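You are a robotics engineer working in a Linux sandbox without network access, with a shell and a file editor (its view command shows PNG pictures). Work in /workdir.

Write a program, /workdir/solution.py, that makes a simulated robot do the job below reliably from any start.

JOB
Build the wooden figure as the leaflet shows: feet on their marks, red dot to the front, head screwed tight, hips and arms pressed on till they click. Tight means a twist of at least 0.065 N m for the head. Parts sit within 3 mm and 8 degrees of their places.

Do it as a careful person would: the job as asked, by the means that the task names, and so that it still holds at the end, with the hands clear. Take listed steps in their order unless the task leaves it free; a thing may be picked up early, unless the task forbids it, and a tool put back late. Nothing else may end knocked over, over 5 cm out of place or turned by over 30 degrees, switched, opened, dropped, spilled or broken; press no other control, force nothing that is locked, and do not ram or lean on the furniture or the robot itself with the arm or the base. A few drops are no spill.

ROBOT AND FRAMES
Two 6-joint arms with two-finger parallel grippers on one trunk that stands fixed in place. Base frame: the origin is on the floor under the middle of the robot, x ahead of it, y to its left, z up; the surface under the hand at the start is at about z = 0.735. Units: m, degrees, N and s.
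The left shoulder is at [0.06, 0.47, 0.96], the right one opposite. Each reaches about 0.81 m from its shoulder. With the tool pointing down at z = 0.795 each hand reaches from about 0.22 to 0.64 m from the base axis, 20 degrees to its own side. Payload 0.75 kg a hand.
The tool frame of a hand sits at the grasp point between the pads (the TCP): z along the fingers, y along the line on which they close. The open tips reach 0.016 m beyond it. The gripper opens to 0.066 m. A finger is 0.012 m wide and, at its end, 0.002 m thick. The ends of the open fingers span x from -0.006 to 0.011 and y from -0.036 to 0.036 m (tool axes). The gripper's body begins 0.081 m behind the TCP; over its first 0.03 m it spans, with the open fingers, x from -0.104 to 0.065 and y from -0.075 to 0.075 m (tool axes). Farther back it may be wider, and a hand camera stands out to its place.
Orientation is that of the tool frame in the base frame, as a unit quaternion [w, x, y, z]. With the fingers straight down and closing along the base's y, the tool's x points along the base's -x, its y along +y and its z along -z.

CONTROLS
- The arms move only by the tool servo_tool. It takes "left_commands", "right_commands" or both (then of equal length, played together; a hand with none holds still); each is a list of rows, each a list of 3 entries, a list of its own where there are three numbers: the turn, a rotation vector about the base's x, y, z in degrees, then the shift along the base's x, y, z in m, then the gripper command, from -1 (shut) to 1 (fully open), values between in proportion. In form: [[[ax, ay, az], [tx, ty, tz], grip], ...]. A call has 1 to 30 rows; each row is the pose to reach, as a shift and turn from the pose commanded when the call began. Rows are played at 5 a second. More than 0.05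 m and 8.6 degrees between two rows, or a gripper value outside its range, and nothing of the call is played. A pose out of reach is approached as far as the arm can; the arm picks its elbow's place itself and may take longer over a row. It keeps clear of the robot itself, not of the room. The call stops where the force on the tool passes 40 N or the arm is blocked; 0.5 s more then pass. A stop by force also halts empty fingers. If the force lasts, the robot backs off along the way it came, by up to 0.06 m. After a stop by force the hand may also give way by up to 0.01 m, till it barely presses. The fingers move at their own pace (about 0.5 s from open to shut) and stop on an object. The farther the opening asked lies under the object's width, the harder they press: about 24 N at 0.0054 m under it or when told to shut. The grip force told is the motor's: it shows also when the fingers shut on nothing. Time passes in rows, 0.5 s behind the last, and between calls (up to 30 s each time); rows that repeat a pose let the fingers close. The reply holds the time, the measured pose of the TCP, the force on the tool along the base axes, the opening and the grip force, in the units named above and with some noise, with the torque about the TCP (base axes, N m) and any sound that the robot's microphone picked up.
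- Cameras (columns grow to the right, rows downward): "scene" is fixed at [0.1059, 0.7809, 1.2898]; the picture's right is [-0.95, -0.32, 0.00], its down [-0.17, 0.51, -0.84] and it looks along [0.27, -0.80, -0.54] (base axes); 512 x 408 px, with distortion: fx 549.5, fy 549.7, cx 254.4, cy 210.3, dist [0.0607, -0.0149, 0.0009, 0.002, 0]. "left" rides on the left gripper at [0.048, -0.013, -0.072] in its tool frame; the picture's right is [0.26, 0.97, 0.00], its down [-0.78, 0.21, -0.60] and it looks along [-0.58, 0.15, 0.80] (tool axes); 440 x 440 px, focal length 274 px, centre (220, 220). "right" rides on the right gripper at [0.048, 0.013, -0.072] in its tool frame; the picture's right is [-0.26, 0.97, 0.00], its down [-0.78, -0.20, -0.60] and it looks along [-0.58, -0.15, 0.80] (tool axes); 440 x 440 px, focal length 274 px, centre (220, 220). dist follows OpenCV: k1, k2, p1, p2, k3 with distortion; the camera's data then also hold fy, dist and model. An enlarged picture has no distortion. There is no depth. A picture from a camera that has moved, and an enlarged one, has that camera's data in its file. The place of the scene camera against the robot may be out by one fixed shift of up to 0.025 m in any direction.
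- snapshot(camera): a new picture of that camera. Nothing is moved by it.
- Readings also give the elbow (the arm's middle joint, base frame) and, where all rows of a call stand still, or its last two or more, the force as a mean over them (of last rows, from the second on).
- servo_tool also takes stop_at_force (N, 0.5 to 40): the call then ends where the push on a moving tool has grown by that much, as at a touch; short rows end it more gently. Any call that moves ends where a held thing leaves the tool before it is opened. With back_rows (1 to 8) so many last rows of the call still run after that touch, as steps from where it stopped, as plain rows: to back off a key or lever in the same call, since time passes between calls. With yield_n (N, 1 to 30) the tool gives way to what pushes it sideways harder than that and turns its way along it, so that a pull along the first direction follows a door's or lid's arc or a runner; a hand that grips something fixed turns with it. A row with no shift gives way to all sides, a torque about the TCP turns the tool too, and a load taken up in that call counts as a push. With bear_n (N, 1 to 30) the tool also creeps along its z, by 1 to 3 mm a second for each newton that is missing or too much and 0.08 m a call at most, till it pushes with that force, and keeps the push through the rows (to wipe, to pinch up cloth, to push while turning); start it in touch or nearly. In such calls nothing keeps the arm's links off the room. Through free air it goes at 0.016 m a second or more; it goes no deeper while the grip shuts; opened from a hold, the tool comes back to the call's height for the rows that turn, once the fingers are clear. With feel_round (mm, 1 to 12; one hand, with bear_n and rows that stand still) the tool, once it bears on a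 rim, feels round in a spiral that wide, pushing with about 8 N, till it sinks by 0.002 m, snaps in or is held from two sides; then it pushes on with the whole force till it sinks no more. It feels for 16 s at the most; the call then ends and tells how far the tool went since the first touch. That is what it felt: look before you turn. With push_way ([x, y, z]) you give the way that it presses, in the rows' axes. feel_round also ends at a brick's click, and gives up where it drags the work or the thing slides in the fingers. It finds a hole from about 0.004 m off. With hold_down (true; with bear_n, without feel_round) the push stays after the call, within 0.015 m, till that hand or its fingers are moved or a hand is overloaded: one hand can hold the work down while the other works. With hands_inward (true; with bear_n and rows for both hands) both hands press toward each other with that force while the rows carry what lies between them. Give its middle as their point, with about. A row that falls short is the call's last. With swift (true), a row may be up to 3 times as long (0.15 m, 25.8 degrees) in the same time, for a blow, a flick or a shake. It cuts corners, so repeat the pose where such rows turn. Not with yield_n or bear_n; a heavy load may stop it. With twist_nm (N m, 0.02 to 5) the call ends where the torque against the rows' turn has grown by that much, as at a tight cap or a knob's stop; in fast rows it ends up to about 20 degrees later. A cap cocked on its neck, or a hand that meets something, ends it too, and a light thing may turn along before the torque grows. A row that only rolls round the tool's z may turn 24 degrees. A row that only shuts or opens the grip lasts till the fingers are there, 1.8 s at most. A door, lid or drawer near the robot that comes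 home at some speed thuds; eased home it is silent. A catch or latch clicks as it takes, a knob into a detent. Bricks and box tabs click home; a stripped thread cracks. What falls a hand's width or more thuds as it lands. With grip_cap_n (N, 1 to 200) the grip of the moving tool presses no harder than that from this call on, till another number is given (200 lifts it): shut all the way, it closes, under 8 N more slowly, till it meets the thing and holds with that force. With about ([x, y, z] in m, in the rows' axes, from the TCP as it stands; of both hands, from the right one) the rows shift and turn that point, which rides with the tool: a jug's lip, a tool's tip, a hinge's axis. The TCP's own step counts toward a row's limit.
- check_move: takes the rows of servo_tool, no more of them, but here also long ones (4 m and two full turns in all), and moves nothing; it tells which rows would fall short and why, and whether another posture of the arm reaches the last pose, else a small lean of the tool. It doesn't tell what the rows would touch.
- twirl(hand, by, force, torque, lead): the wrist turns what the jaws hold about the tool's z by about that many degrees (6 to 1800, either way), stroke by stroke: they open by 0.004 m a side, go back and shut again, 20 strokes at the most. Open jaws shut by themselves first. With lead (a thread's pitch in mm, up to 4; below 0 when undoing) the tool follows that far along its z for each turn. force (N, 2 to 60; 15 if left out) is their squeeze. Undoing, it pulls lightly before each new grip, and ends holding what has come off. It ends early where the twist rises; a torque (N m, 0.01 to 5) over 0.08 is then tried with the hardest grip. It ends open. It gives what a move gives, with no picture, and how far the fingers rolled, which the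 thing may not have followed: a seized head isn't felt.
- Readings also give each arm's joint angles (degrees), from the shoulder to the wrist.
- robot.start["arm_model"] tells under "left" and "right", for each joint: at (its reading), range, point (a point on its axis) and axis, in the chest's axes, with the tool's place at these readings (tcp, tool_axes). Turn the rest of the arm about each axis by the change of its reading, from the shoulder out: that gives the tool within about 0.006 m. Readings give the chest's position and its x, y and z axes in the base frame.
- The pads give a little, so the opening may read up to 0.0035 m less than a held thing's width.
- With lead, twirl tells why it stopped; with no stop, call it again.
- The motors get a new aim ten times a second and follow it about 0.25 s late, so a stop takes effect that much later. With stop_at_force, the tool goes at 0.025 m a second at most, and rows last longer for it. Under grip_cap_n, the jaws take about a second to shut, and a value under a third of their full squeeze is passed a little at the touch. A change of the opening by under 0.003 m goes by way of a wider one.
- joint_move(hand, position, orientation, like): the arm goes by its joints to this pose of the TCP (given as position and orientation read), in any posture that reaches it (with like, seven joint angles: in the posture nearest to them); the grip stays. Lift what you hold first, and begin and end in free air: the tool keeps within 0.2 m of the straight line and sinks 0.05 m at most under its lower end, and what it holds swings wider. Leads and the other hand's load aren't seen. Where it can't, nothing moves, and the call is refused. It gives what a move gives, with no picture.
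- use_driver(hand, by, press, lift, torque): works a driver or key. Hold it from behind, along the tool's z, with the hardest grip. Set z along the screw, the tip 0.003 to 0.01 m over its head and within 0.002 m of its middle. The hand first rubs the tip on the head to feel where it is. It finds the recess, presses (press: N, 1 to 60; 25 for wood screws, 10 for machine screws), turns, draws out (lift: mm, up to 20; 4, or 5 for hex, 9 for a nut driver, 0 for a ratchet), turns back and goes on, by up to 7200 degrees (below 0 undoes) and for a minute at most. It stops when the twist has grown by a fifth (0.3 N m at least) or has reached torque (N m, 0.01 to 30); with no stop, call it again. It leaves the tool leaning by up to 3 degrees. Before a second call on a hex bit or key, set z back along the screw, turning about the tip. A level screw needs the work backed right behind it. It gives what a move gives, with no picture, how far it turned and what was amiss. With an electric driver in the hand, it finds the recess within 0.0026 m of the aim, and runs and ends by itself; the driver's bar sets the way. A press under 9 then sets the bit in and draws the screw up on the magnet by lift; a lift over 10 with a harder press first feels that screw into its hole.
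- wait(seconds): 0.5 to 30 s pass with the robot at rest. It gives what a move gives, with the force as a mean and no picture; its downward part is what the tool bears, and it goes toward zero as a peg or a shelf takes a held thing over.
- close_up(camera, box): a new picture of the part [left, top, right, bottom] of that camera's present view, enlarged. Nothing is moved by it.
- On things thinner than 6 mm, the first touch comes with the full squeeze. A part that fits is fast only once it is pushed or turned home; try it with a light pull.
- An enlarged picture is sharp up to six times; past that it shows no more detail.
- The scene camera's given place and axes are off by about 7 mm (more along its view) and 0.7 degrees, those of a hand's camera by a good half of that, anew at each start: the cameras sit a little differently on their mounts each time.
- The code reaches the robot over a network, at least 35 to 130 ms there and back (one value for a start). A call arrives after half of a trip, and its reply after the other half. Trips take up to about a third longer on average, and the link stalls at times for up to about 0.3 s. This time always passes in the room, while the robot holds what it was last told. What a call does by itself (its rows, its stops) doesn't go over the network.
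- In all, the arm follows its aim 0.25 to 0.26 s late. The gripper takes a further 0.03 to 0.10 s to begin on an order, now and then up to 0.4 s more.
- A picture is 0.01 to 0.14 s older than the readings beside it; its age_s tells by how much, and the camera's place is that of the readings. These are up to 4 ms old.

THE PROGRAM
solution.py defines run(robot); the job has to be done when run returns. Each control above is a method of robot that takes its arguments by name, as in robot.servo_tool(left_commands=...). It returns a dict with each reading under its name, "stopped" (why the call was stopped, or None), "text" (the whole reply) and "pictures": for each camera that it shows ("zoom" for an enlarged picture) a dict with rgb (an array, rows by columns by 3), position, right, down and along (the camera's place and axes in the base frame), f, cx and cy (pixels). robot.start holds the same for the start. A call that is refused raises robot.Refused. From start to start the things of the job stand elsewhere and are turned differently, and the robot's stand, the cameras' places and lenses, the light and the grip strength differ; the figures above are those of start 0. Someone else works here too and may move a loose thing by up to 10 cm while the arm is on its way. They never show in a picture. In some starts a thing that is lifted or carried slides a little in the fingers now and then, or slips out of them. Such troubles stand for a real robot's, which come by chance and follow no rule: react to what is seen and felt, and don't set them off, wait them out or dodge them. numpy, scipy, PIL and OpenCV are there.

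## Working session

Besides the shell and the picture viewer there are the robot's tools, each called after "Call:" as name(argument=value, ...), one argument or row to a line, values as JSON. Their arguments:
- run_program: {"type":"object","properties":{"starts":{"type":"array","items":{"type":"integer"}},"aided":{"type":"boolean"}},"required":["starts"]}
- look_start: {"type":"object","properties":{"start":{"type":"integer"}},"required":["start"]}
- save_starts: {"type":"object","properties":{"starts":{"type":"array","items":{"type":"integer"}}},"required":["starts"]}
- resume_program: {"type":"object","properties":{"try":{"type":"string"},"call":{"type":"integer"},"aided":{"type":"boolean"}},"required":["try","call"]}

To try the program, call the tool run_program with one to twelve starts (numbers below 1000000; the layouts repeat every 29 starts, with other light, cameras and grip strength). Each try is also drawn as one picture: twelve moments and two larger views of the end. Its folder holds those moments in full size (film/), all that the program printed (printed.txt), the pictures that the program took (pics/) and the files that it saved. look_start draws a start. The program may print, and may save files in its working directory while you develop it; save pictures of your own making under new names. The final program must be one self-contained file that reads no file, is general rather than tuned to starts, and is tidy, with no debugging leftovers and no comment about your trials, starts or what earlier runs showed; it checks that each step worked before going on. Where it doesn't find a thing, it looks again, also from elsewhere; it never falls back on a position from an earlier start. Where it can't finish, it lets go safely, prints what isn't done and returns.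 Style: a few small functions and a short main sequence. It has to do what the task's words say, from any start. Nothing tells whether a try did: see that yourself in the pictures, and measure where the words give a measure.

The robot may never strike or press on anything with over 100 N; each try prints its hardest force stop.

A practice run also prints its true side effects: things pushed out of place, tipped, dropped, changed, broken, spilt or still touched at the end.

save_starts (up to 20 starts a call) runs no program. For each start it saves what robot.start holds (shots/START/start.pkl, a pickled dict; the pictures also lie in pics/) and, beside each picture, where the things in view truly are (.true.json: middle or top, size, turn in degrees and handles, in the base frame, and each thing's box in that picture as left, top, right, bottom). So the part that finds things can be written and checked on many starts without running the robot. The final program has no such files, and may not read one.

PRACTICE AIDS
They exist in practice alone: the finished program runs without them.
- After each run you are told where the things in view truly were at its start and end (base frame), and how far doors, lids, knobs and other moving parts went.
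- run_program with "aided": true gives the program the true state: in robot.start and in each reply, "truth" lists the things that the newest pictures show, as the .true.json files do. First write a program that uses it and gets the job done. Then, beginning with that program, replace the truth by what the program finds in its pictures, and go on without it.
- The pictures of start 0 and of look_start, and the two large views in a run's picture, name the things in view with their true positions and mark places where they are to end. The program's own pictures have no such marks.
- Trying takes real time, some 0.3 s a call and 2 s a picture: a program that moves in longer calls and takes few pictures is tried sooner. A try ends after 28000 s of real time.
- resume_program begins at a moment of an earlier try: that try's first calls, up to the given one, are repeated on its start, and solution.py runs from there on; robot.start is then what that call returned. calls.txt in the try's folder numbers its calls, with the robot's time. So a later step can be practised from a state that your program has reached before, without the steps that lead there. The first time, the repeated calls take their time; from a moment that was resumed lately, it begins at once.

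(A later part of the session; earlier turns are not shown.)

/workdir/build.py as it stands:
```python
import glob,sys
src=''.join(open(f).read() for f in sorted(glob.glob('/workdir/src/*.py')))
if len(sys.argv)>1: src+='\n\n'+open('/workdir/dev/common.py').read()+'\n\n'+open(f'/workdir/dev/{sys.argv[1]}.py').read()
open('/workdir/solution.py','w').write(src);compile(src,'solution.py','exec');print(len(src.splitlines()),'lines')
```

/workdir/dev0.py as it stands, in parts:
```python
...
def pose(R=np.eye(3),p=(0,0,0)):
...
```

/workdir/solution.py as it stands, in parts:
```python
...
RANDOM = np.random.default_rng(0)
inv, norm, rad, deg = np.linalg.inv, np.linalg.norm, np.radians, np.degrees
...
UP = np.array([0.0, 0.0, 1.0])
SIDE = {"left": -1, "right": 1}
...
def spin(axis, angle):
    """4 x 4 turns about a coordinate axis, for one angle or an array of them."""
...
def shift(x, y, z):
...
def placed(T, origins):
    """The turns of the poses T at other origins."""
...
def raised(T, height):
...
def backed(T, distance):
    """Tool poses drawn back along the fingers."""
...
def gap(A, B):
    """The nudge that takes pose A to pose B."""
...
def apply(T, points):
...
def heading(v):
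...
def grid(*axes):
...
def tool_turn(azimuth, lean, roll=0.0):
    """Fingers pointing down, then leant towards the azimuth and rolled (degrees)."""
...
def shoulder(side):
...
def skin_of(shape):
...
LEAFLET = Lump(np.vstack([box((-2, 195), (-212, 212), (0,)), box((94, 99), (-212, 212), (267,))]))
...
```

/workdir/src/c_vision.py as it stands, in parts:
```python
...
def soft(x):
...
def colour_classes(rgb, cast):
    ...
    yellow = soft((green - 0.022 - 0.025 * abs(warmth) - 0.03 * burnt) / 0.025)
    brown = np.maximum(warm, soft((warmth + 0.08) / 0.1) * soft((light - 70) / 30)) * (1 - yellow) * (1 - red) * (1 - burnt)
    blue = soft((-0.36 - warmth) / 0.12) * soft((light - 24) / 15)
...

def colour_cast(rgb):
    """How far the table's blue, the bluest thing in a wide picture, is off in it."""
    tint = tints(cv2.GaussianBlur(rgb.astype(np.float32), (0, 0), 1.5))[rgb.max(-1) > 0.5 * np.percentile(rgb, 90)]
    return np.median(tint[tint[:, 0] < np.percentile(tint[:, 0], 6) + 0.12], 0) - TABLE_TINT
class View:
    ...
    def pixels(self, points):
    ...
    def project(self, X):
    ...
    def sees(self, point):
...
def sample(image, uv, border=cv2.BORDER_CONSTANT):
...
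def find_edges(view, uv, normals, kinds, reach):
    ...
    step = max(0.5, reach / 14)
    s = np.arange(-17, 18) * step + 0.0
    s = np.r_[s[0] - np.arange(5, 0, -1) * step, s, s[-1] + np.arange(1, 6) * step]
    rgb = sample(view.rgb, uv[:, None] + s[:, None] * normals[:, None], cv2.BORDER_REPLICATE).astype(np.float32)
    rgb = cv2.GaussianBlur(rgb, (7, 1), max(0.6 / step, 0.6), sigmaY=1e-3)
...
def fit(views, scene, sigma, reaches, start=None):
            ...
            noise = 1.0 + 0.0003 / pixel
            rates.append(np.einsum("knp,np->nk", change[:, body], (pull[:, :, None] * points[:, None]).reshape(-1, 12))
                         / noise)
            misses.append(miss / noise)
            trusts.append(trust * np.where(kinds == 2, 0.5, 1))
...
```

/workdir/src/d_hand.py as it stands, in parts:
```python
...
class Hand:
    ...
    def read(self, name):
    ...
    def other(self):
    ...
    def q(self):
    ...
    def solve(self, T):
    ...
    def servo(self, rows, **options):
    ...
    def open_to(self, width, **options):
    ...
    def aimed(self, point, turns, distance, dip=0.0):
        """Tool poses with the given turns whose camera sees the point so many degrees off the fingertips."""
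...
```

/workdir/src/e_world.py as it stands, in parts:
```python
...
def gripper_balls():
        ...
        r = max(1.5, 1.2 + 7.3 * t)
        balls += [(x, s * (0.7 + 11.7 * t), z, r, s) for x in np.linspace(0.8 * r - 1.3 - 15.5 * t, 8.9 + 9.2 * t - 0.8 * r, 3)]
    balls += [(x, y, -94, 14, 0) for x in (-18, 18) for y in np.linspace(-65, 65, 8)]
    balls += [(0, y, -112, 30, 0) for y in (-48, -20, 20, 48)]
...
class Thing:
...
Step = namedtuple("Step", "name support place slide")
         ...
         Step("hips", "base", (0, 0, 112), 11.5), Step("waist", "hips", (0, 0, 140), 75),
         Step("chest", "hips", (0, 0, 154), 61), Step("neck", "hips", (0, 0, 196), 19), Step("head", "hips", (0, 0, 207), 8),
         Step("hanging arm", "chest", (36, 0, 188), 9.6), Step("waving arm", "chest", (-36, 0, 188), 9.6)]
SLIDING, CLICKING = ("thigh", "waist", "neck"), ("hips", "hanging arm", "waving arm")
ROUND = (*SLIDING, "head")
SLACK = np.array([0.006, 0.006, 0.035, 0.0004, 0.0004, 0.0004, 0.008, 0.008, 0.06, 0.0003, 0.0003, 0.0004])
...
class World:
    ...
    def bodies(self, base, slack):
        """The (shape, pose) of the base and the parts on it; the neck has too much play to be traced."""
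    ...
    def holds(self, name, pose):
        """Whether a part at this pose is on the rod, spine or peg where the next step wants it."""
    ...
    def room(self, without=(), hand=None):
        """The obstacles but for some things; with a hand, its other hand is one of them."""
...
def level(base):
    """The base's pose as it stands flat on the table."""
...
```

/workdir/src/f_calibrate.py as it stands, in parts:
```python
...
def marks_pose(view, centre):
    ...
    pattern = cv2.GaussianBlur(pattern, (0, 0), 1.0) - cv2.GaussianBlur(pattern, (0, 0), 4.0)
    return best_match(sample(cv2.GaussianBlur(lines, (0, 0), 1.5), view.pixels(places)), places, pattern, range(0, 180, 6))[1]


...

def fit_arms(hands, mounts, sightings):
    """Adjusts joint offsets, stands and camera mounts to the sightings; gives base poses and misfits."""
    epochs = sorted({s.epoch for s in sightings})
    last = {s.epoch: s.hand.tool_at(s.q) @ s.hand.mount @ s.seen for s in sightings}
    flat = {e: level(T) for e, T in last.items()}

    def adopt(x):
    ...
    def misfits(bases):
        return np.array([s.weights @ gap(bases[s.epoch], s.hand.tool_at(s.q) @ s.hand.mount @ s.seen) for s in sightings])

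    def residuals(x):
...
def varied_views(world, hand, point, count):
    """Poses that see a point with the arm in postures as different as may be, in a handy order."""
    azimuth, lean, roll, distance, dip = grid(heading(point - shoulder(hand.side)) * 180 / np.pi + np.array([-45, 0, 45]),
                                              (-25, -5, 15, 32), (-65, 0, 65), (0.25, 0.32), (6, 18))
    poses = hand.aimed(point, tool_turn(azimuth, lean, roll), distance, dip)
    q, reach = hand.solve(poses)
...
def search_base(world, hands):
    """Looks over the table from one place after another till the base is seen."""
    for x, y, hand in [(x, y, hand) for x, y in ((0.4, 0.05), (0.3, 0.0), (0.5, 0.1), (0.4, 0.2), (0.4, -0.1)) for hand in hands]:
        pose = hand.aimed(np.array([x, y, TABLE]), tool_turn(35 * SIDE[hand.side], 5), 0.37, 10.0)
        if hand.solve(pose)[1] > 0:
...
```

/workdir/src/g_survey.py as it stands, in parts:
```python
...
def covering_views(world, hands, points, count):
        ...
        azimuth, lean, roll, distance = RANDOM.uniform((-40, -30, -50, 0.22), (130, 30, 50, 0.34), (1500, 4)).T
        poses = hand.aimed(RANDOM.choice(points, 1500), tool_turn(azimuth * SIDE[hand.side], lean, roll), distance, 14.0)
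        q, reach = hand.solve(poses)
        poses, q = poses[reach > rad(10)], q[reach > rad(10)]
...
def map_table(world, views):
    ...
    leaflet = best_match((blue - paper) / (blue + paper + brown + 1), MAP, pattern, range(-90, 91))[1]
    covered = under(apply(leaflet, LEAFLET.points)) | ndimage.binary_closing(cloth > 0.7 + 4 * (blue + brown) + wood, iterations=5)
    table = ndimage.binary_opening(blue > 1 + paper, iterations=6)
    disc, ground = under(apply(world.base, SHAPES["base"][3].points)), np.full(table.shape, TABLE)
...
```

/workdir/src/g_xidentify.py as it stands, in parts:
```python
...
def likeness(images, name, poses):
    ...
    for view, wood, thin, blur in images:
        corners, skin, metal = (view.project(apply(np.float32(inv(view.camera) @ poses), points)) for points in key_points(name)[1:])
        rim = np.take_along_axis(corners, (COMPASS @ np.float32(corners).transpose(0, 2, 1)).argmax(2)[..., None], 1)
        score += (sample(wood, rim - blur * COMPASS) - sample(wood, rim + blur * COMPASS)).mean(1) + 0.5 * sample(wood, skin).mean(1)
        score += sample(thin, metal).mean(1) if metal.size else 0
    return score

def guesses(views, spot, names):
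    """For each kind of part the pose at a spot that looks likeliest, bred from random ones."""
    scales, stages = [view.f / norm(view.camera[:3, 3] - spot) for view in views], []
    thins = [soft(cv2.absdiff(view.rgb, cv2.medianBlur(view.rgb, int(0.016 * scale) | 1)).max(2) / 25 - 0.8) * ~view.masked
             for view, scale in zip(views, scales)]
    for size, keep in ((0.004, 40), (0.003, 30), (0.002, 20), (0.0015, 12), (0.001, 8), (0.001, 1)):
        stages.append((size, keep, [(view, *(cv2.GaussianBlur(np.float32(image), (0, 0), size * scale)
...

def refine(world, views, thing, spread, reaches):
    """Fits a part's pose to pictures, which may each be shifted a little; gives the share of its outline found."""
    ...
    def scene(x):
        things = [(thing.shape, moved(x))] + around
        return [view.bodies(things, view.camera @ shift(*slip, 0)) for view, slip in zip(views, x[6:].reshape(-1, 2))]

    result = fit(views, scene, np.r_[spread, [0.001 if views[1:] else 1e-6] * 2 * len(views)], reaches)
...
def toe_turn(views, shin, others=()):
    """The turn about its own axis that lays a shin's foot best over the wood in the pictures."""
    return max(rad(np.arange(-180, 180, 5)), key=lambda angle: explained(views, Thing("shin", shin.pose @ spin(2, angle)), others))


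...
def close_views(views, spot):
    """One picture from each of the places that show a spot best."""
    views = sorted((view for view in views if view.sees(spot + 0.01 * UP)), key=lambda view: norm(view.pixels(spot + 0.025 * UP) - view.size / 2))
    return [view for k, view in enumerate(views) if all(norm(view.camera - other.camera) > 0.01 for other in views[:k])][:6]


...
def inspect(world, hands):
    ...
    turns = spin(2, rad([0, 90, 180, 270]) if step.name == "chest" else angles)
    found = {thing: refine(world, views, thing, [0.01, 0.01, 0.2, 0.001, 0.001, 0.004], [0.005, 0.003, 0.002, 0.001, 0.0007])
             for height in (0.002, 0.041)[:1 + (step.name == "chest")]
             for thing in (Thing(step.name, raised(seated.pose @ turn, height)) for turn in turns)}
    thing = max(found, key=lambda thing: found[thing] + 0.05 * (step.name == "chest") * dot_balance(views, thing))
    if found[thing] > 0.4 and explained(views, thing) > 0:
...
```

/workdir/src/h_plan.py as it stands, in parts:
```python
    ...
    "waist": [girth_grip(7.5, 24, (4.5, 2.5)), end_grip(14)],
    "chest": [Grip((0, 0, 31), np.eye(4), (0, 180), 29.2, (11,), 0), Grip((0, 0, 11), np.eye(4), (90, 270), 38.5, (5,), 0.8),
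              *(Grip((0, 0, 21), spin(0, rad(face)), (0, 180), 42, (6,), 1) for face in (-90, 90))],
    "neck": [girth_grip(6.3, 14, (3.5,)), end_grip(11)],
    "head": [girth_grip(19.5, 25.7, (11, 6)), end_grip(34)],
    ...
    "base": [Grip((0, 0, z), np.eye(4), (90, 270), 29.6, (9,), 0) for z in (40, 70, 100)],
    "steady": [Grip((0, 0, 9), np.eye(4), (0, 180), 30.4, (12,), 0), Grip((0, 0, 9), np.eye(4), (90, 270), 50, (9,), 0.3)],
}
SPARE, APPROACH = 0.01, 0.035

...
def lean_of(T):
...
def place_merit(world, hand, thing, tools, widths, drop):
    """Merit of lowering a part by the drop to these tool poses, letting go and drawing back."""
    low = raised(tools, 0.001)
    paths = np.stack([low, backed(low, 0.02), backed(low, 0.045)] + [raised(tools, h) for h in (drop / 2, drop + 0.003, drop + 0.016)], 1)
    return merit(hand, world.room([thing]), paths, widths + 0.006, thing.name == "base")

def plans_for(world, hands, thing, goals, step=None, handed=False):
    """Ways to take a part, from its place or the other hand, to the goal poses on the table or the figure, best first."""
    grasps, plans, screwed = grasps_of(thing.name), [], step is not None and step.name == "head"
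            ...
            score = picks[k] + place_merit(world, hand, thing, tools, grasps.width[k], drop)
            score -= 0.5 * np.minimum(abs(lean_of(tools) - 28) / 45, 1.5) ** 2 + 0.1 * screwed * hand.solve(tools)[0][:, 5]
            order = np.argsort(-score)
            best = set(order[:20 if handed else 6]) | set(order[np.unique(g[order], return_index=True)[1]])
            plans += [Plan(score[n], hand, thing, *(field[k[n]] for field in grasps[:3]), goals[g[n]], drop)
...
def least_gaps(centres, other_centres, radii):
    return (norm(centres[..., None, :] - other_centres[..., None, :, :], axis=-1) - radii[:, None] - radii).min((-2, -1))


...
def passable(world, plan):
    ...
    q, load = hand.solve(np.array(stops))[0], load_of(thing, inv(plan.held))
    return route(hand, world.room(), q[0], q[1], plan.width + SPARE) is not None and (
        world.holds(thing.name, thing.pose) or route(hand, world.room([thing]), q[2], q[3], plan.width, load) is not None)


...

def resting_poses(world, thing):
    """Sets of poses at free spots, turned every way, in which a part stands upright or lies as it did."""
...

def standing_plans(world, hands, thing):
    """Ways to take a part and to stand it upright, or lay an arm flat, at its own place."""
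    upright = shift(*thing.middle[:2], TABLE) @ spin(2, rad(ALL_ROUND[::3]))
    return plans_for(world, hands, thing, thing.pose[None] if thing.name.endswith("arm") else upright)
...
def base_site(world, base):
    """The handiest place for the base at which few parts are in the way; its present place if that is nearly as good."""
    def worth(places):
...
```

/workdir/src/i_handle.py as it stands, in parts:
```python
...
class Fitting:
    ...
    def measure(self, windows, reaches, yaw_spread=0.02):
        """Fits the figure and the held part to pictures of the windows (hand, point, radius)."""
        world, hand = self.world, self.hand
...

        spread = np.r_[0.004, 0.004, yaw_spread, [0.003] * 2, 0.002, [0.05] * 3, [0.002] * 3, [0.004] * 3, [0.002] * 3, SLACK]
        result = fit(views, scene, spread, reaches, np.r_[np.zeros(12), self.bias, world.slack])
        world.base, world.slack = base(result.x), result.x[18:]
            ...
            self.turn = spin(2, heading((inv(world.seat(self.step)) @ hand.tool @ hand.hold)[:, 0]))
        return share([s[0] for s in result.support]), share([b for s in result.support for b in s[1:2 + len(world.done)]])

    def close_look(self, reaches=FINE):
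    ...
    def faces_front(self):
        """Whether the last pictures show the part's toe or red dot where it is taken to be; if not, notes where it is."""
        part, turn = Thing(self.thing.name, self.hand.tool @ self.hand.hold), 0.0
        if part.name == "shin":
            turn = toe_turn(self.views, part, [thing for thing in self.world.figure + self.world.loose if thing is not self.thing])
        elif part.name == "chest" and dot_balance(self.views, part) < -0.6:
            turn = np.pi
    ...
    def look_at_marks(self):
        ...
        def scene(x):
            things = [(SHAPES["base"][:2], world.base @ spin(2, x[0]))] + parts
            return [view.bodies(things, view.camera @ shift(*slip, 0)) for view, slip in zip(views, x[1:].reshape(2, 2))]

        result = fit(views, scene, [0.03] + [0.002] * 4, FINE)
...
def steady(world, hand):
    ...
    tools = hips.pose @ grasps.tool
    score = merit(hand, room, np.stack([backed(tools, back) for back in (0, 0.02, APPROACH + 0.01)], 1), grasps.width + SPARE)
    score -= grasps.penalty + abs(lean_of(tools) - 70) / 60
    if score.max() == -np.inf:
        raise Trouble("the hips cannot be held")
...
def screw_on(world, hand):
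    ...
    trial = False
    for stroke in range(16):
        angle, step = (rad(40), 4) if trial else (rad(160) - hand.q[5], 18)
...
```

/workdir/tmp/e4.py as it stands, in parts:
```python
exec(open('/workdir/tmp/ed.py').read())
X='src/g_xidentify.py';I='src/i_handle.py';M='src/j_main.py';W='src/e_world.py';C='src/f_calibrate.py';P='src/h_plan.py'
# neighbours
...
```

```bash
cd /workdir; python3 - <<'E'
exec(open('tmp/ed.py').read())
f='src/c_vision.py'
between(f,'    brown = np.maximum(warm, soft((warmth + 0.08)','\n\ndef colour_cast','''    reddish = np.maximum(warm, soft((warmth + 0.08) / 0.1) * soft((light - 70) / 30))
    brown = reddish * (1 - yellow) * (1 - red) * (1 - burnt)
    blue = soft((-0.36 - warmth) / 0.12) * soft((light - 24) / 15)
    return {"warm": np.maximum(warm * (1 - burnt * (1 - yellow)), brown), "wood": warm * yellow * (1 - cloth),
            "paper": (1 - warm * yellow) * (1 - brown) * (1 - blue) * soft((light - 130) / 40),
            "shade": soft((warmth + 0.17) / 0.2) * soft((green - 0.02) / 0.05),
            "brown": brown, "red": warm * red, "cloth": warm * cloth, "blue": blue, "black": soft((70 - light) / 40)}
''')
sub(f,'''    s = np.arange(-17, 18) * step + 0.0
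    s = np.r_[s[0] - np.arange(5, 0, -1) * step, s, s[-1] + np.arange(1, 6) * step]
''','''    s = np.arange(-22, 23) * step
''')
sub(f,'''            rates.append(np.einsum("knp,np->nk", change[:, body], (pull[:, :, None] * points[:, None]).reshape(-1, 12))
                         / noise)
''','''            levers = (pull[:, :, None] * points[:, None]).reshape(-1, 12)
            rates.append(np.einsum("knp,np->nk", change[:, body], levers) / noise)
''')
f='src/e_world.py'
sub(f,'''        balls += [(x, s * (0.7 + 11.7 * t), z, r, s) for x in np.linspace(0.8 * r - 1.3 - 15.5 * t, 8.9 + 9.2 * t - 0.8 * r, 3)]
''','''        across = np.linspace(0.8 * r - 1.3 - 15.5 * t, 8.9 + 9.2 * t - 0.8 * r, 3)
        balls += [(x, s * (0.7 + 11.7 * t), z, r, s) for x in across]
''')
sub(f,'''         Step("chest", "hips", (0, 0, 154), 61), Step("neck", "hips", (0, 0, 196), 19), Step("head", "hips", (0, 0, 207), 8),
''','''         Step("chest", "hips", (0, 0, 154), 61), Step("neck", "hips", (0, 0, 196), 19),
         Step("head", "hips", (0, 0, 207), 8),
''')
f='src/f_calibrate.py'
sub(f,'''    return best_match(sample(cv2.GaussianBlur(lines, (0, 0), 1.5), view.pixels(places)), places, pattern, range(0, 180, 6))[1]
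''','''    from_above = sample(cv2.GaussianBlur(lines, (0, 0), 1.5), view.pixels(places))
    return best_match(from_above, places, pattern, range(0, 180, 6))[1]
''')
sub(f,'''        return np.array([s.weights @ gap(bases[s.epoch], s.hand.tool_at(s.q) @ s.hand.mount @ s.seen) for s in sightings])
''','''        return np.array([s.weights @ gap(bases[s.epoch], seen_at(s)) for s in sightings])
''')
sub(f,'''    last = {s.epoch: s.hand.tool_at(s.q) @ s.hand.mount @ s.seen for s in sightings}
    flat = {e: level(T) for e, T in last.items()}
''','''    flat = {s.epoch: level(seen_at(s)) for s in sightings}
''')
sub(f,'''def fit_arms(hands''','''def seen_at(sighting):
    """Where a sighting puts the base, by the hand's present calibration."""
    return sighting.hand.tool_at(sighting.q) @ sighting.hand.mount @ sighting.seen


def fit_arms(hands''')
sub(f,'''    azimuth, lean, roll, distance, dip = grid(heading(point - shoulder(hand.side)) * 180 / np.pi + np.array([-45, 0, 45]),
                                              (-25, -5, 15, 32), (-65, 0, 65), (0.25, 0.32), (6, 18))
''','''    bearings = deg(heading(point - shoulder(hand.side))) + np.array([-45, 0, 45])
    azimuth, lean, roll, distance, dip = grid(bearings, (-25, -5, 15, 32), (-65, 0, 65), (0.25, 0.32), (6, 18))
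''')
sub(f,'''    for x, y, hand in [(x, y, hand) for x, y in ((0.4, 0.05), (0.3, 0.0), (0.5, 0.1), (0.4, 0.2), (0.4, -0.1)) for hand in hands]:
''','''    for (x, y), hand in itertools.product(((0.4, 0.05), (0.3, 0.0), (0.5, 0.1), (0.4, 0.2), (0.4, -0.1)), hands):
''')
f='src/g_survey.py'
sub(f,'''        poses = hand.aimed(RANDOM.choice(points, 1500), tool_turn(azimuth * SIDE[hand.side], lean, roll), distance, 14.0)
''','''        turns = tool_turn(azimuth * SIDE[hand.side], lean, roll)
        poses = hand.aimed(RANDOM.choice(points, 1500), turns, distance, 14.0)
''')
sub(f,'''    covered = under(apply(leaflet, LEAFLET.points)) | ndimage.binary_closing(cloth > 0.7 + 4 * (blue + brown) + wood, iterations=5)
''','''    covered = ndimage.binary_closing(cloth > 0.7 + 4 * (blue + brown) + wood, iterations=5)
    covered |= under(apply(leaflet, LEAFLET.points))
''')
f='src/g_xidentify.py'
sub(f,'''        corners, skin, metal = (view.project(apply(np.float32(inv(view.camera) @ poses), points)) for points in key_points(name)[1:])
''','''        seen = np.float32(inv(view.camera) @ poses)
        corners, skin, metal = (view.project(apply(seen, points)) for points in key_points(name)[1:])
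''')
sub(f,'''        score += (sample(wood, rim - blur * COMPASS) - sample(wood, rim + blur * COMPASS)).mean(1) + 0.5 * sample(wood, skin).mean(1)
''','''        edge = sample(wood, rim - blur * COMPASS) - sample(wood, rim + blur * COMPASS)
        score += edge.mean(1) + 0.5 * sample(wood, skin).mean(1)
''')
sub(f,'''def guesses(views''','''def thin_things(view, scale):
    """Where a picture with so many pixels to the metre shows something as thin as a rod."""
    detail = cv2.absdiff(view.rgb, cv2.medianBlur(view.rgb, int(0.016 * scale) | 1)).max(2)
    return soft(detail / 25 - 0.8) * ~view.masked


def guesses(views''')
sub(f,'''    thins = [soft(cv2.absdiff(view.rgb, cv2.medianBlur(view.rgb, int(0.016 * scale) | 1)).max(2) / 25 - 0.8) * ~view.masked
             for view, scale in zip(views, scales)]
''','''    thins = list(map(thin_things, views, scales))
''')
sub(f,'''    return max(rad(np.arange(-180, 180, 5)), key=lambda angle: explained(views, Thing("shin", shin.pose @ spin(2, angle)), others))
''','''    angles = rad(np.arange(-180, 180, 5))
    return max(angles, key=lambda angle: explained(views, Thing("shin", shin.pose @ spin(2, angle)), others))
''')
sub(f,'''    views = sorted((view for view in views if view.sees(spot + 0.01 * UP)), key=lambda view: norm(view.pixels(spot + 0.025 * UP) - view.size / 2))
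    return [view for k, view in enumerate(views) if all(norm(view.camera - other.camera) > 0.01 for other in views[:k])][:6]
''','''    views = [view for view in views if view.sees(spot + 0.01 * UP)]
    views.sort(key=lambda view: norm(view.pixels(spot + 0.025 * UP) - view.size / 2))
    return [view for k, view in enumerate(views) if all(norm(view.camera - v.camera) > 0.01 for v in views[:k])][:6]
''')
sub(f,'''    found = {thing: refine(world, views, thing, [0.01, 0.01, 0.2, 0.001, 0.001, 0.004], [0.005, 0.003, 0.002, 0.001, 0.0007])
             for height in (0.002, 0.041)[:1 + (step.name == "chest")]
             for thing in (Thing(step.name, raised(seated.pose @ turn, height)) for turn in turns)}
''','''    heights = (0.002, 0.041) if step.name == "chest" else (0.002,)
    spread, reaches = [0.01, 0.01, 0.2, 0.001, 0.001, 0.004], [0.005, 0.003, 0.002, 0.001, 0.0007]
    options = [Thing(step.name, raised(seated.pose @ turn, height)) for height in heights for turn in turns]
    found = {thing: refine(world, views, thing, spread, reaches) for thing in options}
''')
f='src/h_plan.py'
sub(f,'''    "chest": [Grip((0, 0, 31), np.eye(4), (0, 180), 29.2, (11,), 0), Grip((0, 0, 11), np.eye(4), (90, 270), 38.5, (5,), 0.8),
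''','''    "chest": [Grip((0, 0, 31), np.eye(4), (0, 180), 29.2, (11,), 0),
              Grip((0, 0, 11), np.eye(4), (90, 270), 38.5, (5,), 0.8),
''')
sub(f,'''    "steady": [Grip((0, 0, 9), np.eye(4), (0, 180), 30.4, (12,), 0), Grip((0, 0, 9), np.eye(4), (90, 270), 50, (9,), 0.3)],
''','''    "steady": [Grip((0, 0, 9), np.eye(4), (0, 180), 30.4, (12,), 0),
               Grip((0, 0, 9), np.eye(4), (90, 270), 50, (9,), 0.3)],
''')
sub(f,'''    low = raised(tools, 0.001)
    paths = np.stack([low, backed(low, 0.02), backed(low, 0.045)] + [raised(tools, h) for h in (drop / 2, drop + 0.003, drop + 0.016)], 1)
''','''    low, above = raised(tools, 0.001), [raised(tools, height) for height in (drop / 2, drop + 0.003, drop + 0.016)]
    paths = np.stack([low, backed(low, 0.02), backed(low, 0.045), *above], 1)
''')
sub(f,'"""Ways to take a part, from its place or the other hand, to the goal poses on the table or the figure, best first."""','"""Ways to take a part, from its place or the other hand, to goal poses on the table or figure, best first."""')
sub(f,'''            score -= 0.5 * np.minimum(abs(lean_of(tools) - 28) / 45, 1.5) ** 2 + 0.1 * screwed * hand.solve(tools)[0][:, 5]
''','''            score -= 0.5 * np.minimum(abs(lean_of(tools) - 28) / 45, 1.5) ** 2
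            score -= 0.1 * screwed * hand.solve(tools)[0][:, 5]
''')
sub(f,'''    return (norm(centres[..., None, :] - other_centres[..., None, :, :], axis=-1) - radii[:, None] - radii).min((-2, -1))
''','''    distances = norm(centres[..., None, :] - other_centres[..., None, :, :], axis=-1)
    return (distances - radii[:, None] - radii).min((-2, -1))
''')
sub(f,'''    return route(hand, world.room(), q[0], q[1], plan.width + SPARE) is not None and (
        world.holds(thing.name, thing.pose) or route(hand, world.room([thing]), q[2], q[3], plan.width, load) is not None)
''','''    if route(hand, world.room(), *q[:2], plan.width + SPARE) is None:
        return False
    return world.holds(thing.name, thing.pose) or route(hand, world.room([thing]), *q[2:], plan.width, load) is not None
''')
between(f,'def resting_poses(','\n\ndef standing_plans','''def within_reach(places):
    """How well both hands can get at parts that rest at these places."""
    return np.minimum(places[:, 0], 0.27) - 0.5 * np.maximum(reaches_to(places)[1], 0.56)


def resting_poses(world, thing):
    """Sets of poses at free spots, turned every way, in which a part stands upright or lies as it did."""
    rests = [] if thing.name.endswith("arm") else [np.eye(4)]
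    if thing.pose[2, 2] < 0.45:
        rests.append(placed(thing.pose, np.zeros(3)))
    sets, turns = [], spin(2, rad(ALL_ROUND[::2]))
    for rest in rests:
        points = apply(rest, skin_of(thing.shape))
        middle = np.r_[(points.min(0) + points.max(0))[:2] / 2, points[:, 2].min()]
        spots = free_spots(world, [thing], norm((points - middle)[:, :2], axis=1).max(), within_reach)
        sets += [(k, shift(*spot) @ turns @ shift(*-middle) @ rest) for k, spot in enumerate(spots)]
    return [poses for _, poses in sorted(sets, key=lambda item: item[0])]
''')
sub(f,'"""The handiest place for the base at which few parts are in the way; its present place if that is nearly as good."""','"""The handiest place for the base with few parts in the way; its present place if that is nearly as good."""')
f='src/i_handle.py'
sub(f,'''        spread = np.r_[0.004, 0.004, yaw_spread, [0.003] * 2, 0.002, [0.05] * 3, [0.002] * 3, [0.004] * 3, [0.002] * 3, SLACK]
''','''        spread = np.r_[0.004, 0.004, yaw_spread, 0.003, 0.003, 0.002, np.repeat([0.05, 0.002, 0.004, 0.002], 3), SLACK]
''')
sub(f,'''        return share([s[0] for s in result.support]), share([b for s in result.support for b in s[1:2 + len(world.done)]])
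''','''        support = np.array(result.support)
        return share(support[:, 0]), share(support[:, 1:2 + len(world.done)].reshape(-1, 2))
''')
sub(f,'''"""Fits the figure and the held part to pictures of the windows (hand, point, radius)."""''','''"""Fits part and figure to pictures of the windows (hand, point, radius); gives the share found of each."""''')
sub(f,'''"""Whether the last pictures show the part's toe or red dot where it is taken to be; if not, notes where it is."""''','''"""Whether the last pictures show the part's toe or red dot where it is taken to be; if not, notes where."""''')
sub(f,'''            turn = toe_turn(self.views, part, [thing for thing in self.world.figure + self.world.loose if thing is not self.thing])
''','''            others = [thing for thing in self.world.figure + self.world.loose if thing is not self.thing]
            turn = toe_turn(self.views, part, others)
''')
sub(f,'''            return [view.bodies(things, view.camera @ shift(*slip, 0)) for view, slip in zip(views, x[1:].reshape(2, 2))]
''','''            return shifted_scene(views, things, x[1:])
''')
sub(f,'''    score = merit(hand, room, np.stack([backed(tools, back) for back in (0, 0.02, APPROACH + 0.01)], 1), grasps.width + SPARE)
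    score -= grasps.penalty + abs(lean_of(tools) - 70) / 60
''','''    paths = np.stack([backed(tools, back) for back in (0, 0.02, APPROACH + 0.01)], 1)
    score = merit(hand, room, paths, grasps.width + SPARE) - grasps.penalty - abs(lean_of(tools) - 70) / 60
''')
f='src/g_xidentify.py'
sub(f,'''        things = [(thing.shape, moved(x))] + around
        return [view.bodies(things, view.camera @ shift(*slip, 0)) for view, slip in zip(views, x[6:].reshape(-1, 2))]
''','''        return shifted_scene(views, [(thing.shape, moved(x))] + around, x[6:])
''')
sub(f,'''def refine(world''','''def shifted_scene(views, things, slips):
    """The bodies in each view, with each camera shifted across its line of sight by two of the slips."""
    return [view.bodies(things, view.camera @ shift(*slip, 0)) for view, slip in zip(views, slips.reshape(-1, 2))]


def refine(world''')
E
awk 'length>120 {print FILENAME":"FNR": "length}' src/*.py; python3 build.py
cat > tmp/unused.py <<'E'
import ast,collections,re
src=open('/workdir/solution.py').read();t=ast.parse(src)
uses=collections.Counter(n.id for n in ast.walk(t) if isinstance(n,ast.Name) and isinstance(n.ctx,ast.Load))
attrs=collections.Counter(n.attr for n in ast.walk(t) if isinstance(n,ast.Attribute) and isinstance(n.ctx,ast.Load))
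for n in t.body:
    if isinstance(n,(ast.FunctionDef,ast.ClassDef)) and not uses[n.name]: print('unused top',n.name)
    if isinstance(n,ast.Assign):
        for x in ast.walk(n):
            if isinstance(x,ast.Name) and isinstance(x.ctx,ast.Store) and not uses[x.id] and x.id!='_': print('unused const',x.id)
    if isinstance(n,(ast.Import,ast.ImportFrom)):
        for a in n.names:
            if not uses[(a.asname or a.name)]: print('unused import',a.name)
    if isinstance(n,ast.ClassDef):
        for m in n.body:
            if isinstance(m,ast.FunctionDef) and not attrs[m.name] and not m.name.startswith('__'): print('unused method',n.name,m.name)
for n in ast.walk(t):
    if isinstance(n,ast.Attribute) and isinstance(n.ctx,ast.Store) and not attrs[n.attr]: print('unused attr',n.attr)
    if isinstance(n,ast.FunctionDef):
        st={x.id for x in ast.walk(n) if isinstance(x,ast.Name) and isinstance(x.ctx,ast.Store)}|{a.arg for a in n.args.args}
        ld={x.id for x in ast.walk(n) if isinstance(x,ast.Name) and isinstance(x.ctx,ast.Load)}
        for s in st-ld-{'_','self'}: print('unused local',n.name,s)
import builtins
defined={x.id for x in ast.walk(t) if isinstance(x,ast.Name) and isinstance(x.ctx,ast.Store)}|{x.name for x in ast.walk(t) if isinstance(x,(ast.FunctionDef,ast.ClassDef,ast.ExceptHandler))}|{x.arg for x in ast.walk(t) if isinstance(x,ast.arg)}|{(a.asname or a.name) for n in t.body if isinstance(n,(ast.Import,ast.ImportFrom)) for a in n.names}|set(dir(builtins))
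print('undefined',set(uses)-defined)
print(sum(isinstance(n,ast.FunctionDef) for n in ast.walk(t)),'functions; longest',sorted(((n.end_lineno-n.lineno+1,n.name) for n in ast.walk(t) if isinstance(n,ast.FunctionDef)),reverse=True)[:8])
E
python3 tmp/unused.py; grep -n "options" src/d_hand.py; cat dev/common.py | head -150
```

```text
2246 lines
unused local screw_on stroke
undefined set()
227 functions; longest [(45, 'fit'), (30, 'visible_edges'), (30, 'find_edges'), (28, 'identify'), (26, 'inspect'), (25, 'measure'), (25, 'covering_views'), (24, 'route')]
76:    def servo(self, rows, **options):
78:        reply = self.rig.call("servo_tool", **{self.side + "_commands": commands}, **options)
89:    def roll(self, angle, step, **options):
92:        return self.servo([np.r_[self.command[:3, 2] * a, 0, 0, 0] for a in np.r_[angles, angle, angle]], **options)
146:    def open_to(self, width, **options):
148:        self.servo(np.zeros((4, 6)), **options)
# ======== DEV ========
import pickle,time,traceback,os,sys
np.set_printoptions(precision=2,suppress=True,linewidth=200)
MM=np.array([57.2958]*3+[1000]*3)
class D: n=0;calls=0;rig=None;truth={};log=None;tag='';views=[];save_fits=True
def dbg(*a):
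    if D.log is None: D.log=open('log.txt','a',buffering=1)
    print(f"[{D.calls} {D.rig.readings.get('time_s',0) if D.rig else 0:.0f}s cpu{time.process_time():.0f}]",*a,file=D.log)
_call=Rig.call
def call(self,control,**k):
    D.rig=self;r=_call(self,control,**k);D.calls+=1
    for t in r.get('truth') or []: D.truth[(t['name'],)+((tuple(np.round(t['centre'],2)),) if t['name'] in('thigh','shin with foot') else ())]=t
    extra=[l for l in r['text'].split('\n') if l and not l.startswith(('stops so far','time_s','left_','right_','chest ','left joints allow','right joints allow','truth')) ]
    if control in('snapshot','close_up'): extra=[l for l in extra if 'click' in l or 'sound' in l or 'thud' in l]
    if extra or r['stopped']: dbg('   ',control,{a:b for a,b in k.items() if 'commands' not in a},r['stopped'],' | '.join(extra)[:600])
    if control=='servo_tool':
        if not hasattr(D,'moves'): D.moves=open('moves.txt','a',buffering=1)
        for h in self.hands:
            if h.side+'_commands' in k: print(D.calls,h.side,len(k[h.side+'_commands']),int(bool(r['stopped'])),h.held.name.replace(' ','_') if h.held else '-',*np.round(deg(h.q),2),*h.read('contact_force'),*h.read('moment'),*h.read('position'),file=D.moves)
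    return r
Rig.call=call
def overlay(view,bodies):
    im=view.rgb.copy()
    for r in visible_edges(view,bodies,6):
        u=view.project(apply(bodies[int(r[0])][1],r[2:5]));cv2.circle(im,tuple(np.rint(u*8).astype(int)),7,[(0,255,0),(255,0,255),(255,0,0),(0,255,255),(255,0,0)][int(r[1])],-1,cv2.LINE_AA,3)
    return im[::-1,::-1].copy()
def shot(name,ims):
    os.makedirs('dbg',exist_ok=True);D.n+=1
    cv2.imwrite(f'dbg/{D.calls:04d}_{D.n:03d}_{name}.jpg',np.hstack(ims)[...,::-1],[1,88])
def checkpoint(name,rig,world,**extra):
    st=dict(hands=[{k:v for k,v in h.__dict__.items() if k not in('rig','held','look')} for h in rig.hands],held=[world.loose.index(h.held) if h.held in world.loose else None for h in rig.hands],
            things=[{k:v for k,v in t.__dict__.items() if k!='shape'} for t in world.loose],ndone=len(world.done),done=[STEPS.index(s) for s in world.done],world={k:v for k,v in world.__dict__.items() if k not in('done','loose','handled')},handled=world.loose.index(world.handled) if world.handled in world.loose else None,
            readings={k:v for k,v in rig.readings.items() if k not in('pictures','arm_model') and 'times' not in k},calls=D.calls,clicks=rig.clicks,extra=extra)
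    pickle.dump(st,open(f'ck_{D.calls:04d}_{name}.pkl','wb'));dbg('CHECKPOINT',name,D.calls)
def restore(robot,path):
    st=pickle.load(open(path,'rb'));robot.start.update({**st['readings'],**robot.start});rig=Rig(robot);world=World();D.calls=st['calls'];D.rig=rig;rig.clicks=st['clicks']
    things=[]
    for d in st['things']: t=Thing(d['name'],d['pose']);t.__dict__.update(d);things.append(t)
    world.__dict__.update(st['world'])
    world.done=[STEPS[k] for k in st.get('done',range(st['ndone']))];world.loose=things;world.handled=None if st.get('handled') is None else things[st['handled']]
    for h,d,k in zip(rig.hands,st['hands'],st['held']): h.__dict__.update(d);h.held=None if k is None else things[k]
    return rig,world,st['extra']
def tr(name):
    t=[t for t in D.rig.readings.get('truth') or [] if t['name']==name]
    return t and (t[0]['centre'],t[0].get('yaw'),t[0].get('tilt'))
NAMES={'shin with foot':'shin','thigh':'thigh','waist ball':'waist','chest piece':'chest','neck':'neck','hips with spine':'hips','head':'head','hanging arm':'hanging arm','waving arm':'waving arm'}
def truth_world(world,truth):
    world.loose=[];fixed=[]
    for t in truth:
        n=NAMES.get(t['name']);c=t['centre'];R=spin(2,rad(t.get('yaw',0)+180))
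        if n and n.endswith('arm'):
            mid=(11.9,-43.6) if n[0]=='h' else (-34.9,20.4)
            world.loose.append(Thing(n,shift(c[0],c[1],.7425)@R@spin(0,np.pi/2)@shift(-mid[0]/1e3,0,-mid[1]/1e3)))
        elif n:
            h={'shin':56,'thigh':56,'waist':14,'chest':42,'neck':11,'hips':103,'head':34}[n]/2000
            world.loose.append(Thing(n,shift(*c)@R@spin(0,rad(t['tilt']))@shift(0,-.009*(n=='shin'),-h)))
        elif 'board' in t['name']:
            s=t['size'];fixed.append(apply(shift(c[0],c[1],TABLE)@R,Lump(box((-s[0]*500,s[0]*500),(-s[1]*500,s[1]*500),(0,12))).skin))
        elif t['name']=='leaflet':
            u,v=np.mgrid[-.21:.21:.008,-1:1:.02];fixed.append(apply(shift(c[0],c[1],TABLE)@R,np.c_[u.ravel(),v.ravel()*.0965,(1-abs(v.ravel()))*.265]))
        elif 'shirt' in t['name']:
            u,v=np.mgrid[-.12:.12:.008,-.11:.11:.008];fixed.append(np.c_[c[0]+u.ravel(),c[1]+v.ravel(),0*u.ravel()+.8])
    world.fixed=np.vstack(fixed)
def fdebug(): pass
def wrap_log(owner,name,fmt):
    f=getattr(owner,name) if owner else globals()[name]
    def g(*a,**k):
        r=f(*a,**k);s=fmt(r,*a,**k)
        if s: dbg(name,s)
        return r
    if owner: setattr(owner,name,g)
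    else: globals()[name]=g
def on_figure():
    T=D.rig.readings.get('truth') or [];b=[t for t in T if t['name']=='figure base']
    if b: D.base=b[0]
    if not hasattr(D,'base'): return ''
    B=shift(*D.base['centre'][:2],DISC)@spin(2,rad(D.base['yaw']+180));o=[]
    for t in T:
        p=apply(inv(B),np.array(t['centre']))*1e3
        if t['name'] in NAMES and norm(p[:2])<(90 if p[2]>60 else 40): o.append(f"{t['name'][:3]}({p[0]:.0f},{p[1]:.0f},{p[2]:.0f} y{(t.get('yaw',0)-D.base['yaw']+180)%360-180:.0f} t{t.get('tilt')})")
    return f"base{D.base['centre'][:2]} y{D.base['yaw']} "+' '.join(o)
def mlog(r,s,*a,**k):
    w,h=s.world,s.hand;things=[(s.thing.shape,h.tool@h.hold)]+w.bodies(w.base,w.slack)
    shot(s.thing.name.split()[0],[overlay(v,v.bodies(things)) for n,v in enumerate(s.views)])
    return f'{np.round(r,2)} miss {s.miss()*MM} hips {w.slack[:3]*57.3} chest {w.slack[6:9]*57.3}'
wrap_log(Fitting,'measure',mlog)
_lm=Fitting.look_at_marks
def lam(s):
    b=s.world.base;V=[];L=Hand.look;Hand.look=lambda *a:V.append(L(*a)) or V[-1]
    try: _lm(s)
    finally: Hand.look=L
    shot('marks',[overlay(v,v.bodies([(SHAPES['base'][:2],s.world.base)]+s.world.background()[1:])) for v in V]);dbg('marks',f'{deg(heading(b[:,0]))-180:.1f} -> {deg(heading(s.world.base[:,0]))-180:.1f}',tr('figure base'))
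Fitting.look_at_marks=lam
wrap_log(None,'toe_turn',lambda r,*a:f'{deg(r):.0f}')
wrap_log(Fitting,'engage',lambda r,s:f'miss {s.miss()*MM}')
wrap_log(Fitting,'lower',lambda r,s,h:f'{h} miss {s.miss()*MM}')
wrap_log(Fitting,'check',lambda r,s,l:f'{"OK" if r else "OFF"} {s.step.name} miss {s.miss()*MM} TRUE {on_figure()}')
wrap_log(Hand,'roll',lambda r,h,a,s,**k:k and f'{deg(a):.0f} q6 {deg(h.q[5]):.0f} z {h.tool[2,3]:.4f} M {h.read("moment")}')
wrap_log(None,'set_down',lambda r,w,h,g:f'at {g[:3,3]} miss')
wrap_log(None,'grasp',lambda r,w,p:f'{p.thing.name} width {p.hand.opening*1e3:.1f}/{p.width*1e3:.1f} hold err {gap(inv(p.held),p.hand.hold)*MM} skew {deg(norm(turn_of(p.held@inv(p.grasp)))):.0f}')
wrap_log(None,'best_of',lambda p,w,P:(f'{p.thing.name} {p.hand.side} score {p.score:.2f} at {p.thing.middle} lean {lean_of(p.thing.pose@p.grasp):.0f}->{lean_of(p.goal@p.grasp):.0f} goal {p.goal[:3,3]}'+(' HANDOVER' if p.then else '') if p else f'none of {len(P)}'))
def flog(r,w,h,e=None):
    return w.base is not None and (f'{h.side} '+(f'{gap(w.base,r[0])*MM}' if r else 'NOT FOUND'))
wrap_log(None,'find_base',flog)
_refind=refind
def refind(world,hand,thing,reaches):
    p=thing.pose.copy();look=hand.look;V=[];hand.look=lambda *a:V.append(look(*a)) or V[-1]
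    try: r=_refind(world,hand,thing,reaches)
    finally: del hand.look
    shot('find',[overlay(V[0],V[0].bodies([(thing.shape,thing.pose)]+world.background([thing])))]);dbg('refind',thing.name,round(r,2),gap(p,thing.pose)*MM);return r
def pack(V): return [(None,{k:x for k,x in v.__dict__.items() if k in('rgb','f','centre','size','camera','cast')},[T for _,T in v.fingers]+[inv(v.camera)@T for _,T in v.other_hand]) for v in V]
_map=map_table
def map_table(world,views): D.wide=views;return _map(world,views)
_adopt=adopt_parts
def adopt_parts(world,views,spots):
    before=[(t.name,t.pose) for t in world.loose];_adopt(world,views,spots);o=[]
    T=[t for t in D.truth.values() if t['name'] in NAMES]
    for g in world.loose:
        t=min(T,key=lambda t:norm(t['centre'][:2]-g.middle[:2])) if T else None;tl=deg(np.arccos(np.clip(g.pose[2,2],-1,1)))
        if t and (NAMES[t['name']]!=g.name or norm(t['centre'][:2]-g.middle[:2])>.02 or abs(tl-t['tilt'])>3): o.append(f"{g.name} {tl:.0f} vs {t['name']} {t['tilt']}")
    dbg('adopt spots',len(spots),'missing',missing_parts(world),'odd',o)
    if not before or o or missing_parts(world): pickle.dump((pack(D.wide+views),list(D.truth.values()),world.base,len(world.done)),open(f'survey_{D.calls:04d}.pkl','wb'))
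_init=Trouble.__init__
def tinit(self,*a):
    _init(self,*a);dbg('TROUBLE',*a,[f.name for f in traceback.extract_stack()[:-1] if f.filename.endswith('solution.py') and f.name not in('g','run','<genexpr>')][-5:],'TRUE',on_figure())
    D.troubles.append(str(a[0])[:40])
Trouble.__init__=tinit
D.troubles=[]
class Cap(BaseException): pass
def staged(name,label):
    f=globals()[name]
    def g(world,hands,*a):
        checkpoint(label(world),hands[0].rig,world);return f(world,hands,*a)
    globals()[name]=g
staged('carry_out',lambda w:f'step{len(w.done)}');staged('shift_base',lambda w:'shift');staged('survey',lambda w:'survey');staged('clear_hands',lambda w:'clear')
_build=build
def build(world,hands):
    stage,D.stage=getattr(D,'stage',None),None
    if D.rig and (D.rig.readings['time_s']-D.t0>getattr(D,'limit',1700) or D.troubles and D.troubles.count(D.troubles[-1])>=3): raise Cap
    try:
        if stage is None: return _build(world,hands)
        if stage=='clear': return _build(world,hands)
        if stage=='survey': survey(world,hands)
        if stage in('survey','shift') and not world.done: shift_base(world,hands)
        if missing_parts(world): survey(world,hands)
        while world.todo: carry_out(world,hands,world.todo[0])
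    except Trouble: raise
    except Exception: dbg('EXC',traceback.format_exc());raise
_run=run
def run(robot):
```

```bash
cd /workdir; python3 - <<'E'
exec(open('tmp/ed.py').read())
sub('src/i_handle.py','for stroke in range(16)','for _ in range(16)')
sub('src/d_hand.py','def open_to(self, width, **options):','def open_to(self, width):')
sub('src/d_hand.py','self.servo(np.zeros((4, 6)), **options)','self.servo(np.zeros((4, 6)))')
E
cat tmp/t12.py | head -30; ls runs/027_start50/*.pkl | head -30; python3 build.py full; (time python3 tmp/t12.py runs/027_start50/survey_*.pkl) 2>&1 | tail -20
```

```text
exec(open('/workdir/tmp/lib.py').read())
import time
_id=identify;SC={}
def identify(*a):
    r=_id(*a);SC[r[0]]=r[1];return r
for path in sys.argv[1:]:
    V,truth=load(path);w=World();P=pickle.load(open(path,'rb'));w.base=P[2];w.done=STEPS[:P[3]] if len(P)>3 else []
    wide=[v for v in V if v.f<280];close=[v for v in V if v.f>=280];t=time.time();o=[];n=[];SC.clear()
    parts=[t for t in truth if t['name'] in NAMES];C=np.array([t['centre'] for t in parts])[:,:2]
    for k in (11,60,60):
        if missing_parts(w): map_table(w,wide[:k]);S=wooden_spots(w,wide[:k]);adopt_parts(w,close,S);n.append((len(S),len(w.loose)))
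    for g in w.loose:
        d=norm(C-g.middle[:2],axis=1);j=d.argmin();ok=d[j]<.025 and NAMES[parts[j]['name']]==g.name;tl=deg(np.arccos(np.clip(g.pose[2,2],-1,1)))
        if not ok or abs(tl-parts[j]['tilt'])>1.2 or parts[j]['tilt'] not in(0,89,90): o.append(f"{g.name[:3]}{'' if ok else '!!!!'} {tl:.0f}/{parts[j]['tilt']}")
    low=sorted((round(float(SC[g]),2),g.name[:3]) for g in w.loose)[:2];rej=sorted(((round(float(s),2),g.name[:3]) for g,s in SC.items() if g not in w.loose),reverse=True)[:2]
    print(path[5:],'%.0fs'%(time.time()-t),n,', '.join(sorted(o)),'MISS',missing_parts(w),'low',low,'rej',rej,flush=True)
runs/027_start50/ck_0037_survey.pkl
runs/027_start50/ck_0161_shift.pkl
runs/027_start50/ck_0208_step0.pkl
runs/027_start50/ck_0255_step1.pkl
runs/027_start50/ck_0311_step2.pkl
runs/027_start50/ck_0353_step3.pkl
runs/027_start50/ck_0393_step4.pkl
runs/027_start50/ck_0434_step5.pkl
runs/027_start50/ck_0477_step6.pkl
runs/027_start50/ck_0521_step7.pkl
runs/027_start50/ck_0563_step8.pkl
runs/027_start50/ck_0651_step9.pkl
runs/027_start50/ck_0697_step10.pkl
runs/027_start50/ck_0803_clear.pkl
runs/027_start50/survey_0161.pkl
2412 lines
027_start50/survey_0161.pkl 36s [(13, 11)] han 91/90 MISS [] low [(0.7, 'han'), (0.74, 'che')] rej [(0.69, 'han'), (0.26, 'wai')]

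real	0m37.802s
user	0m35.314s
sys	0m1.251s
```

```bash
cd /workdir; (time python3 tmp/dry.py 5) 2>&1 | tail -25 | cut -c1-200; df -h /workdir | tail -1; du -sh runs
```

```text
5 32s n0.423 bas>L4.1(0.30,0.10,0 n0.439) shiL4.6 shiL4.5 thiL4.7 thiL4.7 hipR4.3 waiL4.4 cheL1.0 necR3.6 hea>R4.0 heaL4.0 hanL3.2 -

real	0m32.397s
user	0m31.997s
sys	0m0.405s
/dev/vda        252G   13G   69G  16% /
12G	runs
```

```bash
cd /workdir; cat tmp/dry.py | head -60; cat tmp/lib.py | head -20; ls -d runs/*_start5 runs/*_start34 2>/dev/null
```

```text
import sys,time;sys.path.insert(0,'/workdir')
exec(open('/workdir/tmp/dry0.py').read())
def play(self,path,touching=False,slow=False):
    if len(path): Fake.put(self.rig.readings,self.side,links(self.side,path[-1])[2]);self.command=self.reading
Hand.play=play
W=[0]
def open_to(self,width,**k):
    self.grip=float(np.clip(2*width/FULL_OPENING-1,-1,1));self.rig.readings[self.side+'_grip_width']=min(width,.066) if width>0 else max(self.opening-SPARE-0.002,.003)
Hand.open_to=open_to
def roll(self,angle,step,**k):
    q=self.q;q[5]+=angle;play(self,[q]);return {'stopped':'torque'}
Hand.roll=roll
class _V:
    def __init__(s,h): s.camera=h.tool
def _m(s,*a):
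    s.views=[_V(s.hand),_V(s.hand.other)];return 1,1
Fitting.measure=_m
Fitting.press=lambda s:s.hand.line(s.tool_at(0))
Fitting.check=lambda s,l:travel(s.world,s.hand.other,s.post,0.01) or True
Fitting.look_at_marks=lambda s:0
Fitting.faces_front=lambda s:True
refind=lambda *a:1
confirm_base=lambda *a:0
dot_balance=lambda *a:1
OUT=[]
_pick=pick
def pick(world,plan):
    t=plan.thing;on=world.base is not None and norm(plan.goal[:2,3]-world.base[:2,3])<0.05
    OUT.append(f"{t.name[:3]}{'' if on else 'H' if plan.then else '>'}{plan.hand.side[0].upper()}{plan.score:.1f}"+(f"({plan.goal[0,3]:.2f},{plan.goal[1,3]:.2f},{deg(wrap(heading(plan.goal[:,0])-np.pi/2)):.0f} n{reaches_to(plan.goal[:3,3])[0]:.3f})" if t.name=='base' else ''));return _pick(world,plan)
def setup(s):
    import os
    if os.path.exists(f'/workdir/tmp/worlds/{s}.pkl'):
        w=World();w.base,w.fixed,w.ground,L=pickle.load(open(f'/workdir/tmp/worlds/{s}.pkl','rb'));w.loose=[Thing(*a) for a in L];return w
    T=truth(s)
    if not any(t['name']=='leaflet' for t in T):
        b=[t for t in T if t['name']=='trunk parts board'][0];T.append(dict(name='leaflet',centre=[b['centre'][0]+.22,b['centre'][1]+.15,0],yaw=-90))
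    w=tworld(T);b=[t for t in T if t['name']=='figure base'][0];w.base=shift(*b['centre'][:2],DISC)@spin(2,rad(b['yaw']+180))
    w.loose=[rested(t,-t.pose[2,:3]) for t in w.loose]
    for t in w.loose: t.pose=raised(t.pose,max(0,TABLE-t.skin[:,2].min()))
    w.ground=np.where(MAP[...,1]>min(t.middle[1] for t in w.loose)-0.03,TABLE,np.nan)
    return w
if __name__=='__main__':
  for s in [int(a) for a in sys.argv[1:]] or range(29):
    rig=Rig(Fake());H=rig.hands;w=setup(s);OUT.clear();t0=time.time()
    OUT.append('n%.3f'%reaches_to(w.base[:3,3])[0])
    try:
        shift_base(w,H)
        while w.todo:
            step=w.todo[0]
            if not any(t.name==step.name for t in w.loose): w.done.append(step);OUT.append('-');continue
            try: carry_out(w,H,step)
            except Trouble as e:
                import traceback;OUT.append(f'!!{step.name}: {e} {[f.name for f in traceback.extract_tb(e.__traceback__)][2:-1]}!!');w.loose.remove([t for t in w.loose if t.name==step.name][0]);w.done.append(step)
                for h in H: h.held=None;play(h,[h.solve(home(h))[0]])
        w.done=w.done[:];clear_hands(w,H)
    except Trouble as e: OUT.append(f'!!{e}!!')
    print(s,'%.0fs'%(time.time()-t0),' '.join(OUT),flush=True)
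import glob,pickle,sys
exec(''.join(open(f).read() for f in sorted(glob.glob('/workdir/src/*.py'))))
np.set_printoptions(precision=2,suppress=True,linewidth=200)
def load(path):
    data,truth=pickle.load(open(path,'rb'))[:2];views=[]
    for side,d,poses in data:
        v=View.__new__(View);v.__dict__.update(d)
        if v.f<280: v.cast=colour_cast(v.rgb)
        v.fingers=list(zip(PLAIN_FINGERS,poses[:2]));v.other_hand=[(s,v.camera@T) for s,T in zip(PLAIN_FINGERS+[GRIPPER_BODY],poses[2:])];views.append(v)
    return views,truth
def sheet(ims,cols,scale=1,path='/workdir/tmp/m.png'):
    ims=[cv2.resize(np.ascontiguousarray(i),None,fx=scale,fy=scale,interpolation=cv2.INTER_AREA) for i in ims];ims+=[ims[0]*0]*(-len(ims)%cols)
    cv2.imwrite(path,np.vstack([np.hstack(ims[k:k+cols]) for k in range(0,len(ims),cols)])[...,::-1])
exec(open('/workdir/dev/common.py').read().split('def fdebug')[0].split("def tr(name)")[1].split('\n',3)[3])
STARTS=(0,1,3,4,5,6,11,13,18,19,21)
def tworld(truth):
    w=World();truth_world(w,truth);return w
def overlay(view,bodies,step=5):
    im=view.rgb.copy()
    for r in visible_edges(view,bodies,step):
runs/006_start5
runs/019_start5
runs/020_start5
runs/022_start5
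runs/023_start5
```

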